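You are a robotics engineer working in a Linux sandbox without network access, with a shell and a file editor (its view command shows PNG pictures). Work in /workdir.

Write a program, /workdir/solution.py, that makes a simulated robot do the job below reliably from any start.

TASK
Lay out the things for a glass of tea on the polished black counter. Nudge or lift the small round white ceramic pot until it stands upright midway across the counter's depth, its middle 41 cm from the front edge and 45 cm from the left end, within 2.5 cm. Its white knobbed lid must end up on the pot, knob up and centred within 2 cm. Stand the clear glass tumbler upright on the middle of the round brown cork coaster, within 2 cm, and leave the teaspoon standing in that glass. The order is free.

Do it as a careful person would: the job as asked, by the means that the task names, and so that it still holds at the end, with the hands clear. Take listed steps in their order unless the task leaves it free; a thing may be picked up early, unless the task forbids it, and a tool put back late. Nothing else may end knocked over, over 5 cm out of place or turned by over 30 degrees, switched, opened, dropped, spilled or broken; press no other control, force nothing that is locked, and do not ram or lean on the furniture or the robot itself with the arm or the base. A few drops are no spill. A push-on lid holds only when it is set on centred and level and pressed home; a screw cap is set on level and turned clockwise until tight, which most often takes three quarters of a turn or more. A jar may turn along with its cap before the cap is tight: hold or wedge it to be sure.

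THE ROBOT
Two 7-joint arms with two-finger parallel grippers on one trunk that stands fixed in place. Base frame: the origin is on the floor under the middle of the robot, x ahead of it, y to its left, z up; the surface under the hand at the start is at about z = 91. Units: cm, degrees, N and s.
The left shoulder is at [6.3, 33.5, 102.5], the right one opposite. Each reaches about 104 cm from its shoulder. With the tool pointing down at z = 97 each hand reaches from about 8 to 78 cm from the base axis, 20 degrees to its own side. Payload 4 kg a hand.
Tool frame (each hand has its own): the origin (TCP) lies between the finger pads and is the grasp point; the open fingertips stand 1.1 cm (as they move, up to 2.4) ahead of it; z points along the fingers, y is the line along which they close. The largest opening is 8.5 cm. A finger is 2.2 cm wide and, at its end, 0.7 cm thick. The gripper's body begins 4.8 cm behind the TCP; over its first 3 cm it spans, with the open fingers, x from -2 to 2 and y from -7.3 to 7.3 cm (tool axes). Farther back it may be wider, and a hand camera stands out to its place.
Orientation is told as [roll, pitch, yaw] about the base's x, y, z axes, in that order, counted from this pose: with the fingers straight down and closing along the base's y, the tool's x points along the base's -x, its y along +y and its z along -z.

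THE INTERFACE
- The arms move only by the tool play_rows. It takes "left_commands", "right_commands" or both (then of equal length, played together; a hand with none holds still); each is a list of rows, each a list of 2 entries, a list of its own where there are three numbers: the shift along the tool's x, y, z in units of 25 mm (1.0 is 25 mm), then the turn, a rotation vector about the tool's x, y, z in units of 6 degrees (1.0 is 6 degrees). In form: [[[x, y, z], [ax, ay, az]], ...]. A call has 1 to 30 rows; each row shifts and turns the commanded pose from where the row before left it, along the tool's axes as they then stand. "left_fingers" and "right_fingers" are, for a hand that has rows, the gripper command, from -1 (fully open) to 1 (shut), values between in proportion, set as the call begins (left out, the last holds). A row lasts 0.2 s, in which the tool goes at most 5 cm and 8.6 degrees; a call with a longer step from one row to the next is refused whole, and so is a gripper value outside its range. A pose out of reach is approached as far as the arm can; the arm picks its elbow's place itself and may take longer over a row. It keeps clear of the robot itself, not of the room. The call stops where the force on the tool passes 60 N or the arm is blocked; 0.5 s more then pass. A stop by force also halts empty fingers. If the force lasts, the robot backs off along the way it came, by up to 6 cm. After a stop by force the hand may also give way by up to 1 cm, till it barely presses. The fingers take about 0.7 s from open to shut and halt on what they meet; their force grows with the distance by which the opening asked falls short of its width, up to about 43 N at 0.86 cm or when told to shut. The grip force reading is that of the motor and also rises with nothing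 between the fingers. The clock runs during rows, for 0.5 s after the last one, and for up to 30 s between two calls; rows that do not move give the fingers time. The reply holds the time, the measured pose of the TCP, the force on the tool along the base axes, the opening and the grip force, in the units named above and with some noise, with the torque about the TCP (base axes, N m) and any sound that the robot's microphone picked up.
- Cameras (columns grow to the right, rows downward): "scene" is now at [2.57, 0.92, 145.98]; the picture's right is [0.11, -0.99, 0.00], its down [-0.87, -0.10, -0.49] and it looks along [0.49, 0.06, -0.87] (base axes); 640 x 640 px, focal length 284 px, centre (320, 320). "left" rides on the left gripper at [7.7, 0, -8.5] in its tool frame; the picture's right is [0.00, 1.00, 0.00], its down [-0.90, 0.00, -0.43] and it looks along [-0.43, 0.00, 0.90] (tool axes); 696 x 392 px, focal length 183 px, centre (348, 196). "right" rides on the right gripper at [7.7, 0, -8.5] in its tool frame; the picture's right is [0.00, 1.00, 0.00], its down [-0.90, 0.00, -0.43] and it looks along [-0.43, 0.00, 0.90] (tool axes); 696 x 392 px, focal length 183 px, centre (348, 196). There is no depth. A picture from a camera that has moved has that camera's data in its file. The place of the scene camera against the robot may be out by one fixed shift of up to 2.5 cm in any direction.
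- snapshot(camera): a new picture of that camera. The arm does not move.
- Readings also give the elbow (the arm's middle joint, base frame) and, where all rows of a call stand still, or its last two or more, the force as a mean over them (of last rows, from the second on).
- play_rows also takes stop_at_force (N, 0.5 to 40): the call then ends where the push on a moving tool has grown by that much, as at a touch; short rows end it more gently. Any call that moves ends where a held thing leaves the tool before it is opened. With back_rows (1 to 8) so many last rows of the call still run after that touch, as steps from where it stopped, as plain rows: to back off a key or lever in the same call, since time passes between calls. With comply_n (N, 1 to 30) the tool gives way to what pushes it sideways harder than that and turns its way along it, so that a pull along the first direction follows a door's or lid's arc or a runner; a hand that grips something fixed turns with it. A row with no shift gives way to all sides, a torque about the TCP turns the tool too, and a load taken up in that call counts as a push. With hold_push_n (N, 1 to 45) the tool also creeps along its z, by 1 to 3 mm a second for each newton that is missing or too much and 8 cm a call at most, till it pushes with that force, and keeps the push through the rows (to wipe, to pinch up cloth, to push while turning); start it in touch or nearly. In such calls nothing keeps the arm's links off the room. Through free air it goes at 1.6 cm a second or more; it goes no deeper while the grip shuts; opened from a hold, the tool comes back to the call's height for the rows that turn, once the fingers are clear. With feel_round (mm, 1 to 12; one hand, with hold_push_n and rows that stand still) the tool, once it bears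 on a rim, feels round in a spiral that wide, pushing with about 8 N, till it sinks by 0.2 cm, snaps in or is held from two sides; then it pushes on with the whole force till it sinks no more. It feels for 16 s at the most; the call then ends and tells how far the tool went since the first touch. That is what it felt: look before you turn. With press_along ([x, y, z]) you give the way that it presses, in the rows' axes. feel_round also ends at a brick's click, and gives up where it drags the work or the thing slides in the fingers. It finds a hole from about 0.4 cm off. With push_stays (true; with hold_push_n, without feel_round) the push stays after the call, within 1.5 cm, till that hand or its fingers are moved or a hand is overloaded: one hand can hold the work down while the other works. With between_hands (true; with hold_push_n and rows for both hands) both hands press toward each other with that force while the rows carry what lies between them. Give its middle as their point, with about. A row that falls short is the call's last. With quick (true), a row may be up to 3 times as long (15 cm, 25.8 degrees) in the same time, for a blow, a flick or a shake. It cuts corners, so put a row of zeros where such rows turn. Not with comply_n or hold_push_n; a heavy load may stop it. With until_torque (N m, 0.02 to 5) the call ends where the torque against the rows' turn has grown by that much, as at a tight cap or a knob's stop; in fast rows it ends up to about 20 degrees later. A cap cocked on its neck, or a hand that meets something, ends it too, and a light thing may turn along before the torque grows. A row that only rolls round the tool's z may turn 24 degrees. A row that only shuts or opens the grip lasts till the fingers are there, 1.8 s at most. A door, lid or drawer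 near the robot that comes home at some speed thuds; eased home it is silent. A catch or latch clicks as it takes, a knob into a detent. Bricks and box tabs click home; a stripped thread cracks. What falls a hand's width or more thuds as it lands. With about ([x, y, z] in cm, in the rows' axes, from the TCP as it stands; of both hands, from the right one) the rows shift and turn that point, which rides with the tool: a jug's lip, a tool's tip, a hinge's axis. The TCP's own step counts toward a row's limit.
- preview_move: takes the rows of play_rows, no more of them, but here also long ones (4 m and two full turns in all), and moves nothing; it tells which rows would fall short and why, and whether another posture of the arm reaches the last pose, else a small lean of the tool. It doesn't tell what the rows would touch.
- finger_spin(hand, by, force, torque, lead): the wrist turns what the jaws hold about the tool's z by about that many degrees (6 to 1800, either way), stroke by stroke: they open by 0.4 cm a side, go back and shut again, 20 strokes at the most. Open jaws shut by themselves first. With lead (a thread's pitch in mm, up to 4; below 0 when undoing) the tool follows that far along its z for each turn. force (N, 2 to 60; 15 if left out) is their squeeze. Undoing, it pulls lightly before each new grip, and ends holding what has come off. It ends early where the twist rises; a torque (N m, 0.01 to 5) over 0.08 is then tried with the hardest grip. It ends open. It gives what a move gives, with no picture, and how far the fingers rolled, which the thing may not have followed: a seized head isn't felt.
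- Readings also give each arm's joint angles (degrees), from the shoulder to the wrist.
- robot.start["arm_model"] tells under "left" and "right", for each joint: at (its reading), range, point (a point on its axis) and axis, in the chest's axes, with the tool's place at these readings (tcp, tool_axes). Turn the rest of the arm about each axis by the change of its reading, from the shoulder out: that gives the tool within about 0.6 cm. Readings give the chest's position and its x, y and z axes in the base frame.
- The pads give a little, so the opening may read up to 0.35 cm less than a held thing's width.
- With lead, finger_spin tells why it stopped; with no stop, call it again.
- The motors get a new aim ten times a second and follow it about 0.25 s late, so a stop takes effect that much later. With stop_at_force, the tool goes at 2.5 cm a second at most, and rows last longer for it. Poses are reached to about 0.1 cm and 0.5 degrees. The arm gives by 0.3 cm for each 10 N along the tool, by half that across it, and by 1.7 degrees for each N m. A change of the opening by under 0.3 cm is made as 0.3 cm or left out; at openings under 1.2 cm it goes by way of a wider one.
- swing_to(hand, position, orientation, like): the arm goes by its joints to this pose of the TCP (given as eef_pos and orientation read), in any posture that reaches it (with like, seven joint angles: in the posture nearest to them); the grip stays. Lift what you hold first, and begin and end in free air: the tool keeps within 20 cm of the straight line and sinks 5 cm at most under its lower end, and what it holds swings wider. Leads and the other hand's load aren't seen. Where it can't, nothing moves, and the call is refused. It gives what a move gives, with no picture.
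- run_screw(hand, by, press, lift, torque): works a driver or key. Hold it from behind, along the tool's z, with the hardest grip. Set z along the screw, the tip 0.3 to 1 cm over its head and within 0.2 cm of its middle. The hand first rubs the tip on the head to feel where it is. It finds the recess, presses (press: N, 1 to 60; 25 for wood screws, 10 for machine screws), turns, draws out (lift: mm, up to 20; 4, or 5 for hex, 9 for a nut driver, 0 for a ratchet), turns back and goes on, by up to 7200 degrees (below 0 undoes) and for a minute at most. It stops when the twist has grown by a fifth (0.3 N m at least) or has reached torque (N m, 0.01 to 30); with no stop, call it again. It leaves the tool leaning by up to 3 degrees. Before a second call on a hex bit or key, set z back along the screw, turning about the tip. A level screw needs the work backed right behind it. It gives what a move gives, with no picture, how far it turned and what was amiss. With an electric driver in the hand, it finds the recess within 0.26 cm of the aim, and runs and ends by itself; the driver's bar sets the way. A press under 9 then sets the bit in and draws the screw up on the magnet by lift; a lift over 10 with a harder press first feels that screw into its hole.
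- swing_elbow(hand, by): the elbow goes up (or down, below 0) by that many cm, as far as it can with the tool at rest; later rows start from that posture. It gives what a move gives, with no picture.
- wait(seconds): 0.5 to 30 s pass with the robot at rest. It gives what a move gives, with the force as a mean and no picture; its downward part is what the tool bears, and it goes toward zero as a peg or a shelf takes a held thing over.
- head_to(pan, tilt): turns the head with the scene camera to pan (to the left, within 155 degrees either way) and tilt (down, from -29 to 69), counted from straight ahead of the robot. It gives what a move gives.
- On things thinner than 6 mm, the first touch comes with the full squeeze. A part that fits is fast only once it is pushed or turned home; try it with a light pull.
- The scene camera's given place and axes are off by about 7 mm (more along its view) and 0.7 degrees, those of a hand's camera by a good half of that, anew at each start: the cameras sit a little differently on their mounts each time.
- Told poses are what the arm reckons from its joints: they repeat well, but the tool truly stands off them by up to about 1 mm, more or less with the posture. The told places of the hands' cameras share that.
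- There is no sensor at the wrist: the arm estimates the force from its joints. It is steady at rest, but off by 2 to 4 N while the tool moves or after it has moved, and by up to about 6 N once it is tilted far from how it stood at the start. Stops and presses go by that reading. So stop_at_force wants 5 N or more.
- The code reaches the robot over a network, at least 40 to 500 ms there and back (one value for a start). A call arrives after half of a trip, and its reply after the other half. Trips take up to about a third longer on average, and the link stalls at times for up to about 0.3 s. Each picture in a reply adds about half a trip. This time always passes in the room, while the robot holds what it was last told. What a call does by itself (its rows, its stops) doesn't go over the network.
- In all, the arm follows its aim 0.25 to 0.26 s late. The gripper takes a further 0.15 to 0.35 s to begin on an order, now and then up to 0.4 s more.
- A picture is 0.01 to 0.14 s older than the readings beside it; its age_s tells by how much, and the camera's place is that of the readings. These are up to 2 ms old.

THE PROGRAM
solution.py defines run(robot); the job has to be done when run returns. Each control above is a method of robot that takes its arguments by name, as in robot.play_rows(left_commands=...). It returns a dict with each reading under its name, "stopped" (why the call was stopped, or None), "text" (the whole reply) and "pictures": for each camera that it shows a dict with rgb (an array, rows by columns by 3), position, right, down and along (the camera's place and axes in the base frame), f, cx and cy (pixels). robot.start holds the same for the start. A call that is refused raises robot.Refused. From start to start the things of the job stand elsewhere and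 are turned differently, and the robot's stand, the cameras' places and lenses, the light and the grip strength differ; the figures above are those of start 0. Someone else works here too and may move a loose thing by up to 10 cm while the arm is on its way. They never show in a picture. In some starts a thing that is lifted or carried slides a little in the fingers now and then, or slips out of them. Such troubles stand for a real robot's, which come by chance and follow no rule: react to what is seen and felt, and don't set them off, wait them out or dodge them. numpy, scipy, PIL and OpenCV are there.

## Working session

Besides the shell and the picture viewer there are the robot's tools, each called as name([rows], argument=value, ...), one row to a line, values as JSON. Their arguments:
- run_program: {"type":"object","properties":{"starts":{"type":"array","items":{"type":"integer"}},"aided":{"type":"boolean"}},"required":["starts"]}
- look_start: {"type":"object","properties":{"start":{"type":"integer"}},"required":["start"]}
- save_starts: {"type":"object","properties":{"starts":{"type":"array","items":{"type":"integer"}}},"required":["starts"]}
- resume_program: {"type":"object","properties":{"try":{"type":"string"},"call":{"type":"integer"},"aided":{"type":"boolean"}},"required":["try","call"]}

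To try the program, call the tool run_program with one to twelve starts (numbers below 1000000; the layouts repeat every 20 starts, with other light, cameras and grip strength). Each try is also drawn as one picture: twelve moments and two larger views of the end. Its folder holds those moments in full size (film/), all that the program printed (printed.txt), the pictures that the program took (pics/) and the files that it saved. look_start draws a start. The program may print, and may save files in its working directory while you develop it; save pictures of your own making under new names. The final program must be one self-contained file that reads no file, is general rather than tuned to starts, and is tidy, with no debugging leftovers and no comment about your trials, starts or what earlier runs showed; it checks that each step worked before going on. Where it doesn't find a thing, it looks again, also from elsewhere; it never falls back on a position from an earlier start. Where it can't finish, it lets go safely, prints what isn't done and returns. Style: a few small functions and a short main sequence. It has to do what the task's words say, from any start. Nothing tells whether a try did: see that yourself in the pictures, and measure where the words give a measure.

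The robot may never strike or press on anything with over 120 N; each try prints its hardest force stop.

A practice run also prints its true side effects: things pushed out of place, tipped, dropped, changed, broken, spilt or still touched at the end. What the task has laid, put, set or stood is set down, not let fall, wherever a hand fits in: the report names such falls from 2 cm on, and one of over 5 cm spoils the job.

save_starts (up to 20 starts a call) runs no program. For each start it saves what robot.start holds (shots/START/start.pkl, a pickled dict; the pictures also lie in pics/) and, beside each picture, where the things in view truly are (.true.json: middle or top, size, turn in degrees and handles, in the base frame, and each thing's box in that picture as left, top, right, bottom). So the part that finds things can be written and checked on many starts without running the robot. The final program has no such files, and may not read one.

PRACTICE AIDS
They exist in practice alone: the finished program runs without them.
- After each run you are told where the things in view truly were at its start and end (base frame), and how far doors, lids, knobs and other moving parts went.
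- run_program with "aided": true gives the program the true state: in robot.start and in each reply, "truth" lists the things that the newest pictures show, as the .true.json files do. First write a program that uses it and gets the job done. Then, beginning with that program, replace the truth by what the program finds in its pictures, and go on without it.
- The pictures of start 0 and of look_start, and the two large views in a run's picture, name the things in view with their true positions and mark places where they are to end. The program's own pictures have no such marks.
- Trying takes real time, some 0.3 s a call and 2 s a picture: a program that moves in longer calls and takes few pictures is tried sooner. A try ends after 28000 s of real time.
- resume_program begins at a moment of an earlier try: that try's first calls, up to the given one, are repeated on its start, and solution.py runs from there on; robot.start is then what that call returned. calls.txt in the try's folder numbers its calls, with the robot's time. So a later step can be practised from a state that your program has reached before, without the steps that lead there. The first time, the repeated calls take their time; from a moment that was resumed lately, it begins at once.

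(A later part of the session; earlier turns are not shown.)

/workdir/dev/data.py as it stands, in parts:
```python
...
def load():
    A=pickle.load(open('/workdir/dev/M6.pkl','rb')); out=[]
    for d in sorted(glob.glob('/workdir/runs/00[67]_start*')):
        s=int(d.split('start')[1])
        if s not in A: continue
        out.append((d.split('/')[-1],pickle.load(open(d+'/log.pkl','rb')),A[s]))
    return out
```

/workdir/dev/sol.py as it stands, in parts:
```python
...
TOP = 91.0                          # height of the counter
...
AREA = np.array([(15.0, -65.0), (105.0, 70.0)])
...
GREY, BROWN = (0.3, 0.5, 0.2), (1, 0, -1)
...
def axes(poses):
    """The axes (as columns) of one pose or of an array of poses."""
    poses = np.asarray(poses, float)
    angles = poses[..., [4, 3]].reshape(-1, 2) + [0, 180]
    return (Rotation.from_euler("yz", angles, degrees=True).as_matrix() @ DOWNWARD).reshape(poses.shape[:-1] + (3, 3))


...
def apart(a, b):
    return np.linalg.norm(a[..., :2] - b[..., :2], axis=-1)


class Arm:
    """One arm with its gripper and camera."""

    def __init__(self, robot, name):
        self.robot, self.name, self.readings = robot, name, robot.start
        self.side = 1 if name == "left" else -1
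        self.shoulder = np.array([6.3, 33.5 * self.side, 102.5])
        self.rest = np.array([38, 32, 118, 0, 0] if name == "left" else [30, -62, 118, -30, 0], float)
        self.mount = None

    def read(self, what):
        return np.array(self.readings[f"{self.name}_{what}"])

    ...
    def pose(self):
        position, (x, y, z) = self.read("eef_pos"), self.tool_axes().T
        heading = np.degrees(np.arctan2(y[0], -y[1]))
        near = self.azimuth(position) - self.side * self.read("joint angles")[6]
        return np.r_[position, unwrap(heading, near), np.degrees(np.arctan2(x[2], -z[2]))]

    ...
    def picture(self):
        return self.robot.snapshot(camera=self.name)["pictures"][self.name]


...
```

```bash
cd /workdir; cat > dev/vision.py <<'E'


# ---------------------------------------------------------------- the things

def ring(radius, height, sign=1, count=60):
    """Outline rows of (place as x + iy, direction toward the brighter side, height)."""
    spoke = np.exp(2j * np.pi * np.arange(count) / count)
    return np.column_stack([radius * spoke, -sign * spoke, np.full(count, height)])


def spoon_outline():
    along = np.linspace(-7, 1.8, 14)
    half_width = np.interp(along, [-7, -5.5, -3, 0, 1.8], [0.45, 0.58, 0.44, 0.25, 0.22])
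    angle = np.linspace(-2.6, 2.6, 20)
    place = np.r_[along + 1j * half_width, along - 1j * half_width, 4.95 + 2.5 * np.cos(angle) + 1.6j * np.sin(angle)]
    normal = np.r_[np.full(28, 1j), 1.6 * np.cos(angle) + 2.5j * np.sin(angle)]
    height = np.interp(place.real, [-5.5, 2, 7.4], [0.2, 1.4, 0.8])
    return np.column_stack([place, normal / abs(normal), np.round(height / 0.3) * 0.3])


# An outline with the mix of colours that shows it; power 2 takes edges of either sign.
Look = namedtuple("Look", "outline tone power least")
LOOKS = {
    "coaster": Look(ring(5.05, 0.6), BROWN, 1, 1.0),
    "pot": Look(np.vstack([ring(3.9, 6.5), ring(3.45, 6.5, -1)]), GREY, 1, 0.4),
    "lid": Look(ring(3.95, 1.0), GREY, 1, 0.9),
    "glass": Look(ring(3.9, 9.2), GREY, 2, 0.35),
    "spoon": Look(spoon_outline(), GREY, 2, 0.7),
}
CORNER = Look(np.array([(x, 1j, 0) for x in range(2, 50)] + [(-1j * y, 1, 0) for y in range(2, 100, 2)]), GREY, 2, 0.5)


# ---------------------------------------------------------------- seeing

class View:
    """A hand camera's picture; mount is the shift and turn by which the camera sits off its told pose."""

    def __init__(self, picture, mount):
        told = np.column_stack([picture[k] for k in ("right", "down", "along")])
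        self.position = picture["position"] + told @ mount[:3]
        self.axes = told @ Rotation.from_rotvec(mount[3:], degrees=True).as_matrix()
        self.rgb, self.f = picture["rgb"], picture["f"]
        self.centre = np.array([picture["cx"], picture["cy"]]) - 0.5

    def pixels(self, points):
        local = (points - self.position) @ self.axes
        return self.centre + self.f * local[..., :2] / np.maximum(local[..., 2:], 1e-3)

    def on_counter(self, pixels):
        rays = np.column_stack([(pixels - self.centre) / self.f, np.ones(len(pixels))]) @ self.axes.T
        return self.position[:2] + rays[:, :2] * (TOP - self.position[2]) / rays[:, 2:]

    def sample(self, points, tone):
        """The brightness at a grid of points, and which of them are in the picture."""
        image = np.sqrt(np.maximum(self.rgb @ np.float32(tone), 0) + 5)
        pixels = self.pixels(points).astype("f")
        seen = ((pixels > 2) & (pixels < np.array(image.shape[::-1]) - 3)).all(-1)
        return cv2.remap(image, pixels, None, cv2.INTER_CUBIC, borderMode=cv2.BORDER_REPLICATE), seen

    def grain(self, points):
        """The stone's fine pattern, evened out in contrast, and where it may be used."""
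        image, seen = self.sample(points, GREY)
        fine = blur(image, 0.8) - blur(image, 4)
        return fine / np.sqrt(blur(fine * fine, 3) + 5e-4), seen & (image < 12)

    def edges(self, points, step, look):
        """Edge directions as complex numbers that are short where the edge is faint."""
        image, seen = self.sample(points, look.tone)
        image = blur(image, 0.7)
        slope = cv2.Scharr(image, -1, 0, 1) + 1j * cv2.Scharr(image, -1, 1, 0)
        energy = abs(slope) ** 2
        edge = (seen * slope / np.sqrt(energy + blur(energy, 0.8 / step) + 0.3)) ** look.power
        return blur(edge.real, 0.9) + 1j * blur(edge.imag, 0.9), seen


def blur(image, sigma):
    return cv2.GaussianBlur(image, (0, 0), sigma)


def grid(box, z, step):
    x, y = np.meshgrid(*(np.arange(low, high, step) for low, high in box.T), indexing="ij")
    return np.stack([x, y, np.full_like(x, z)], -1)


def around(place, distance):
    return place[:2] + [[-distance], [distance]]


def summit(scores):
    """Row and column of the highest score, to a fraction of a cell."""
    row, column = np.unravel_index(scores.argmax(), scores.shape)
    padded = np.pad(scores, 1, mode="reflect")[row:row + 3, column:column + 3]
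    return np.array([row, column]) + [(a - c) / (2 * (a - 2 * b + c) - 1e-9) for a, b, c in (padded[:, 1], padded[1])]


def matches(first, second, step, reach, half=14):
    """The pixels at which two views show the same patches of stone."""
    points = grid(AREA, TOP, step)
    (a, a_usable), (b, b_usable) = first.grain(points), second.grain(points)
    pairs = []
    for row, column in itertools.product(*(range(half + reach, n - half - reach, half) for n in a.shape)):
        patch, window = (np.s_[row - n:row + n + 1, column - n:column + n + 1] for n in (half, half + reach))
        if a_usable[patch].all() and b_usable[patch].all():
            scores = cv2.matchTemplate(b[window], a[patch], cv2.TM_CCOEFF_NORMED)
            if scores.max() > 0.5:
                pairs.append(points[row, column] + [np.zeros(3), np.r_[(summit(scores) - reach) * step, 0]])
    pairs = np.reshape(pairs, (-1, 2, 3))
    return first.pixels(pairs[:, 0]), second.pixels(pairs[:, 1])


def calibrate(pictures):
    """The camera mount that makes its pictures of the counter agree."""
    def mismatch(mount):
        gaps = [View(p, mount).on_counter(a) - View(q, mount).on_counter(b) for p, q, a, b in pairs]
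        return np.r_[np.concatenate(gaps).ravel(), 0.05 * mount]

    mount = np.zeros(6)
    for step, reach in (0.25, 12), (0.2, 4):
        pairs = [(p, q, *matches(View(p, mount), View(q, mount), step, reach))
                 for p, q in itertools.combinations(pictures, 2)]
        mount = least_squares(mismatch, mount, loss="cauchy", f_scale=0.1).x
    return mount


def search(look, views, box, z, headings, step, taken=()):
    """The score and pose of an outline's best fit within a box, away from the places taken."""
    pad = int(abs(look.outline[:, 0]).max() / step) + 2
    layers = {}
    for height in np.unique(look.outline[:, 2]):
        points = grid(box + [[-pad * step], [pad * step]], z + height.real, step)
        edges, seen = zip(*(view.edges(points, step, look) for view in views))
        layers[height] = sum(edges) / np.sqrt(np.maximum(sum(seen), 1), dtype="f")
    points = points[pad:-pad, pad:-pad]
    free = np.all([np.full(points.shape[:2], True)] + [apart(points, place) > 5 for place in taken], 0)
    fits = []
    for heading in headings:
        scores, turn = np.zeros(free.shape, "f"), np.exp(1j * np.radians(heading))
        for place, normal, height in look.outline:
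            cell = np.round(place * turn / step) + pad * (1 + 1j)
            patch = layers[height][int(cell.real):, int(cell.imag):][:free.shape[0], :free.shape[1]]
            scores += (patch * np.complex64(normal * turn).conjugate() ** look.power).real
        scores *= free / len(look.outline)
        fits.append((scores.max(), np.r_[box[0] + summit(scores) * step, z, heading, 0]))
    return max(fits, key=lambda fit: fit[0])


def relief(views, corner):
    """The height of whatever hides the bare counter, on a grid of 1 cm."""
    points = grid(AREA, TOP, 0.25)
    grains = [view.grain(points) for view in views]
    bare = np.zeros((len(views),) + points.shape[:2], "f")
    for (i, (a, a_usable)), (j, (b, b_usable)) in itertools.combinations(enumerate(grains), 2):
        alike = 2 * blur(a * b, 5) / (blur(a * a + b * b, 5) + 0.01) * (blur(np.float32(a_usable & b_usable), 5) > 0.9)
        bare[[i, j]] = np.maximum(bare[[i, j]], alike)
    heights, solid = np.zeros(points.shape[:2]), points[..., 0] > corner[0] + 2
    for height in (2, 5, 8, 11, 14, 30):
        for view, shown in zip(views, bare):
            scale = (view.position[2] - TOP) / (view.position[2] - TOP - min(height, 14))
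            cells = np.float32(view.position + (points - view.position) * scale - points[0, 0]) / 0.25
            solid &= cv2.remap(shown, cells[..., 1], cells[..., 0], cv2.INTER_LINEAR) < 0.55
        heights[ndimage.binary_opening(solid, np.ones((9, 9)))] = height + 2
    return heights[::4, ::4]
E
python3 - <<'E'
s=open('dev/sol.py').read()
i=s.index('\n\nclass Arm:')
open('dev/head.py','w').write(s[:i])
open('dev/arm0.py','w').write(s[i:])
E
cat dev/head.py dev/vision.py > dev/sv.py
cat > /tmp/h.py <<'E'
import sys; sys.path.insert(0,'dev')
from sv import *
import glob,pickle,time
NAME={'pot':'sugar bowl','lid':'sugar bowl lid','glass':'tumbler','coaster':'coaster','spoon':'teaspoon'}
ims=[]
for d in sorted(glob.glob('runs/008*'))+['runs/007_start5','runs/007_start9']:
    L=pickle.load(open(d+'/log.pkl','rb')); t0=time.time()
    L=[l for l in L if l['cam']!='scene' and ('look_round' in l['tag'] or '007' in d and l['tag'] in('start','survey'))]
    M={c:calibrate([l['pic'] for l in L if l['cam']==c]) for c in('left','right')}
    V=[View(l['pic'],M[l['cam']]) for l in L]; T=L[-1]['truth']; top=T['granite counter']['top']; t1=time.time()
    s,c=search(CORNER,V,np.array([(15,35),(50,75.)]),TOP,np.arange(-3,4),.25); t2=time.time()
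    print(d,{k:m.round(2).tolist() for k,m in M.items()},'corner',round(s,2),(c-[top[0]-39,top[1]+95,91,0,0]).round(2))
    box=np.array([(c[0],-60),(c[0]+52,c[1])]); taken=[]; line=''
    for n,look in LOOKS.items():
        hs=range(0,360,4) if n=='spoon' else [0]
        s,p=search(look,V,box,TOP,hs,.16,taken); taken.append(p); s2,_=search(look,V,box,TOP,hs,.16,taken)
        line+=f"{n} {s:.2f}/{s2:.2f} {(p[:2]-T[NAME[n]]['centre'][:2]).round(2)} "
    t3=time.time(); H=relief(V,c); print('  ',line,np.diff([t0,t1,t2,t3,time.time()]).round(1))
    im=cv2.applyColorMap(cv2.resize((H*8).clip(0,255).astype('u1'),None,fx=4,fy=4,interpolation=0),cv2.COLORMAP_JET)
    for n,t in T.items():
        if 'size' in t and 'centre' in t: cv2.circle(im,(int((t['centre'][1]+65.5)*4),int((t['centre'][0]-14.5)*4)),int(t['size'][1]*2),(255,255,255),1)
    cv2.drawMarker(im,(int((c[1]-45+65)*4),int((c[0]+41-15)*4)),(255,255,255))
    ims.append(im[::-1,::-1])
cv2.imwrite('pics/sheet.png',np.vstack([np.hstack(ims[i:i+2]) for i in (0,2,4)]))
E
python3 /tmp/h.py
```

```text
runs/008_start20 {'left': [0.08, 0.06, 0.04, -0.15, 0.42, -0.04], 'right': [-0.28, 0.1, 0.1, -0.13, 0.42, 0.04]} corner 0.83 [ 0.26 -0.38  0.    0.    0.  ]
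   coaster 1.73/0.47 [-0.09  0.04] pot 1.08/0.23 [-0.08 -0.01] lid 1.65/0.49 [ 0.   -0.02] glass 0.59/0.35 [-0.03  0.04] spoon 0.74/0.41 [ 0.08 -0.04]  [2.1 0.6 5.7 0.5]
runs/008_start21 {'left': [-0.17, 0.18, 0.32, 0.0, 0.2, 0.32], 'right': [-0.54, -0.13, -0.26, -0.0, 0.52, 0.15]} corner 0.88 [ 0.3  -0.51  0.    0.    0.  ]
   coaster 1.91/0.51 [-0.1   0.05] pot 1.07/0.19 [-0.05  0.  ] lid 1.47/0.58 [-0.01  0.03] glass 0.57/0.37 [ 0.05 -0.05] spoon 1.00/0.59 [0.03 0.16]  [2.1 0.6 4.6 0.4]
runs/008_start32 {'left': [0.17, -0.16, 0.5, -0.18, 0.02, -0.11], 'right': [-0.0, 0.21, 0.16, -0.48, -0.21, -0.1]} corner 0.94 [ 0.18 -0.57  0.    0.    0.  ]
   coaster 1.68/0.54 [-0.13  0.02] pot 0.94/0.24 [-0.12 -0.06] lid 1.90/0.57 [-0.1  -0.08] glass 0.74/0.34 [0.11 0.01] spoon 0.75/0.51 [-0.07 -0.13]  [1.8 0.5 4.5 0.4]
runs/008_start34 {'left': [0.04, -0.14, -0.86, -0.11, 0.18, -0.02], 'right': [0.09, 0.06, 0.51, -0.3, 0.04, -0.02]} corner 0.93 [ 0.18 -0.49  0.    0.    0.  ]
   coaster 1.70/0.63 [-0.11 -0.03] pot 1.14/0.18 [-0.07 -0.09] lid 1.68/0.60 [-0.02 -0.12] glass 0.71/0.36 [-0.02 -0.16] spoon 0.83/0.53 [-0.06  0.03]  [1.7 0.5 4.6 0.4]
runs/007_start5 {'left': [0.08, 0.21, 0.23, 0.23, -0.07, 0.02], 'right': [0.25, 0.02, 0.25, -0.25, -0.15, -0.11]} corner 1.02 [ 0.26 -0.38  0.    0.    0.  ]
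   coaster 1.58/0.77 [-0.09 -0.06] pot 1.29/0.20 [-0.07 -0.03] lid 2.00/0.63 [ 0.01 -0.04] glass 0.82/0.35 [ 0.06 -0.11] spoon 1.05/0.54 [-0.04  0.22]  [2.1 0.5 4.3 0.4]
runs/007_start9 {'left': [-0.32, 0.21, 0.7, -0.5, -0.13, -0.13], 'right': [-0.15, 0.21, -0.89, -0.03, 0.3, -0.02]} corner 1.13 [ 0.17 -0.51  0.    0.    0.  ]
   coaster 1.62/0.55 [-0.03  0.09] pot 1.11/0.19 [-0.09 -0.03] lid 1.43/0.61 [-0.03 -0.01] glass 0.76/0.38 [-0.03 -0.08] spoon 1.19/0.53 [-0.1  -0.04]  [1.8 0.5 4.4 0.4]
```

View /workdir/pics/sheet.png

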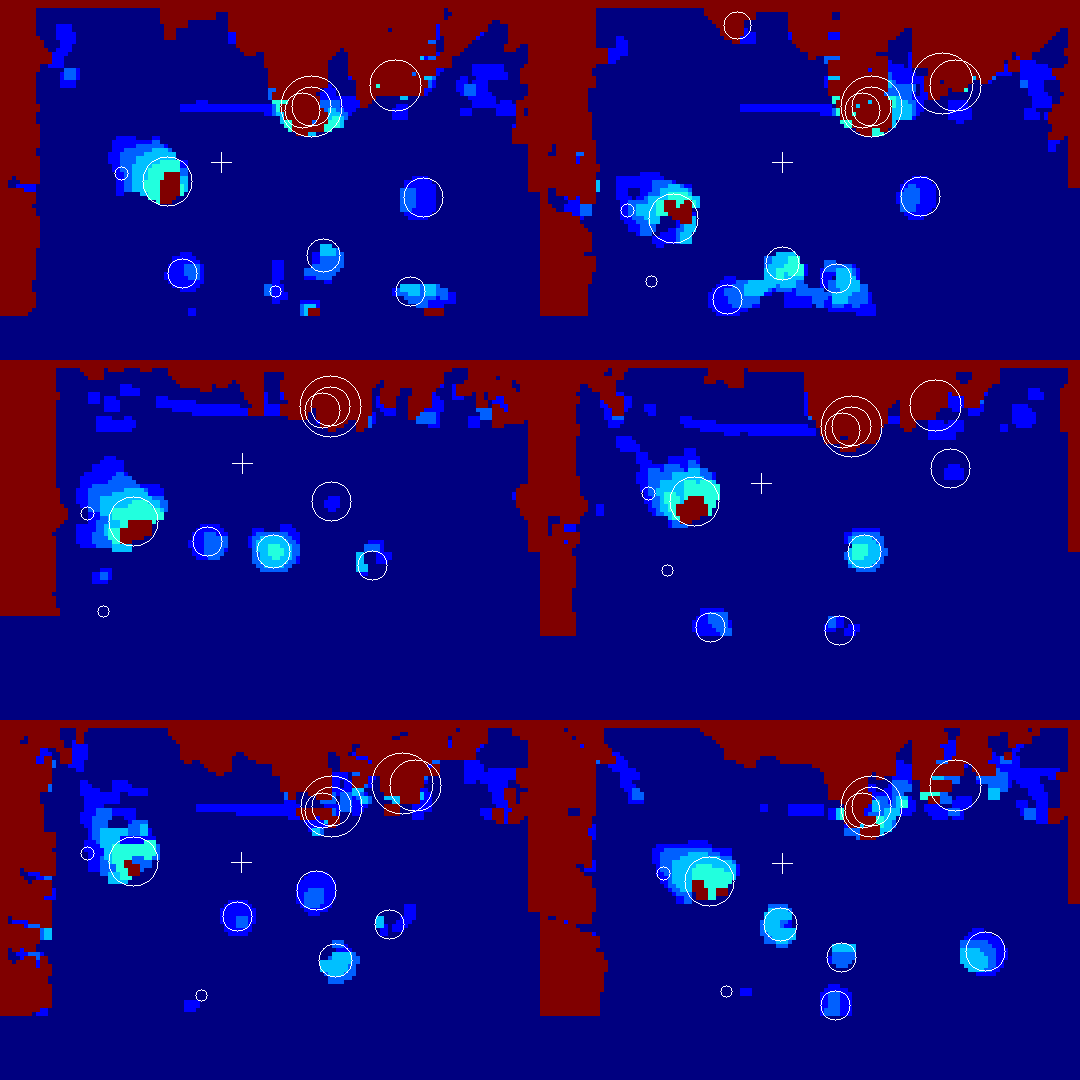

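```bash
cd /workdir; ls runs/008_start20/film | head -20; python3 - <<'E'
import cv2,glob,numpy as np
f=sorted(glob.glob('runs/007_start3/film/*'))
print(f,[cv2.imread(x).shape for x in f[-2:]])
ims=[cv2.resize(cv2.imread(x),(560,420)) for x in (f[2],f[6],f[9],f[10])]
cv2.imwrite('pics/sheet.png',np.vstack([np.hstack(ims[:2]),np.hstack(ims[2:])]))
E
```

```text
00_0s.png
01_0s.png
02_7s.png
03_7s.png
04_16s.png
05_16s.png
06_22s.png
07_22s.png
08_28s.png
09_28s.png
10_31s.png
11_31s.png
['runs/007_start3/film/00_0s.png', 'runs/007_start3/film/01_17s.png', 'runs/007_start3/film/02_30s.png', 'runs/007_start3/film/03_42s.png', 'runs/007_start3/film/04_54s.png', 'runs/007_start3/film/05_67s.png', 'runs/007_start3/film/06_76s.png', 'runs/007_start3/film/07_86s.png', 'runs/007_start3/film/08_100s.png', 'runs/007_start3/film/09_110s.png', 'runs/007_start3/film/10_124s.png', 'runs/007_start3/film/11_129s.png'] [(400, 640, 3), (400, 640, 3)]
```

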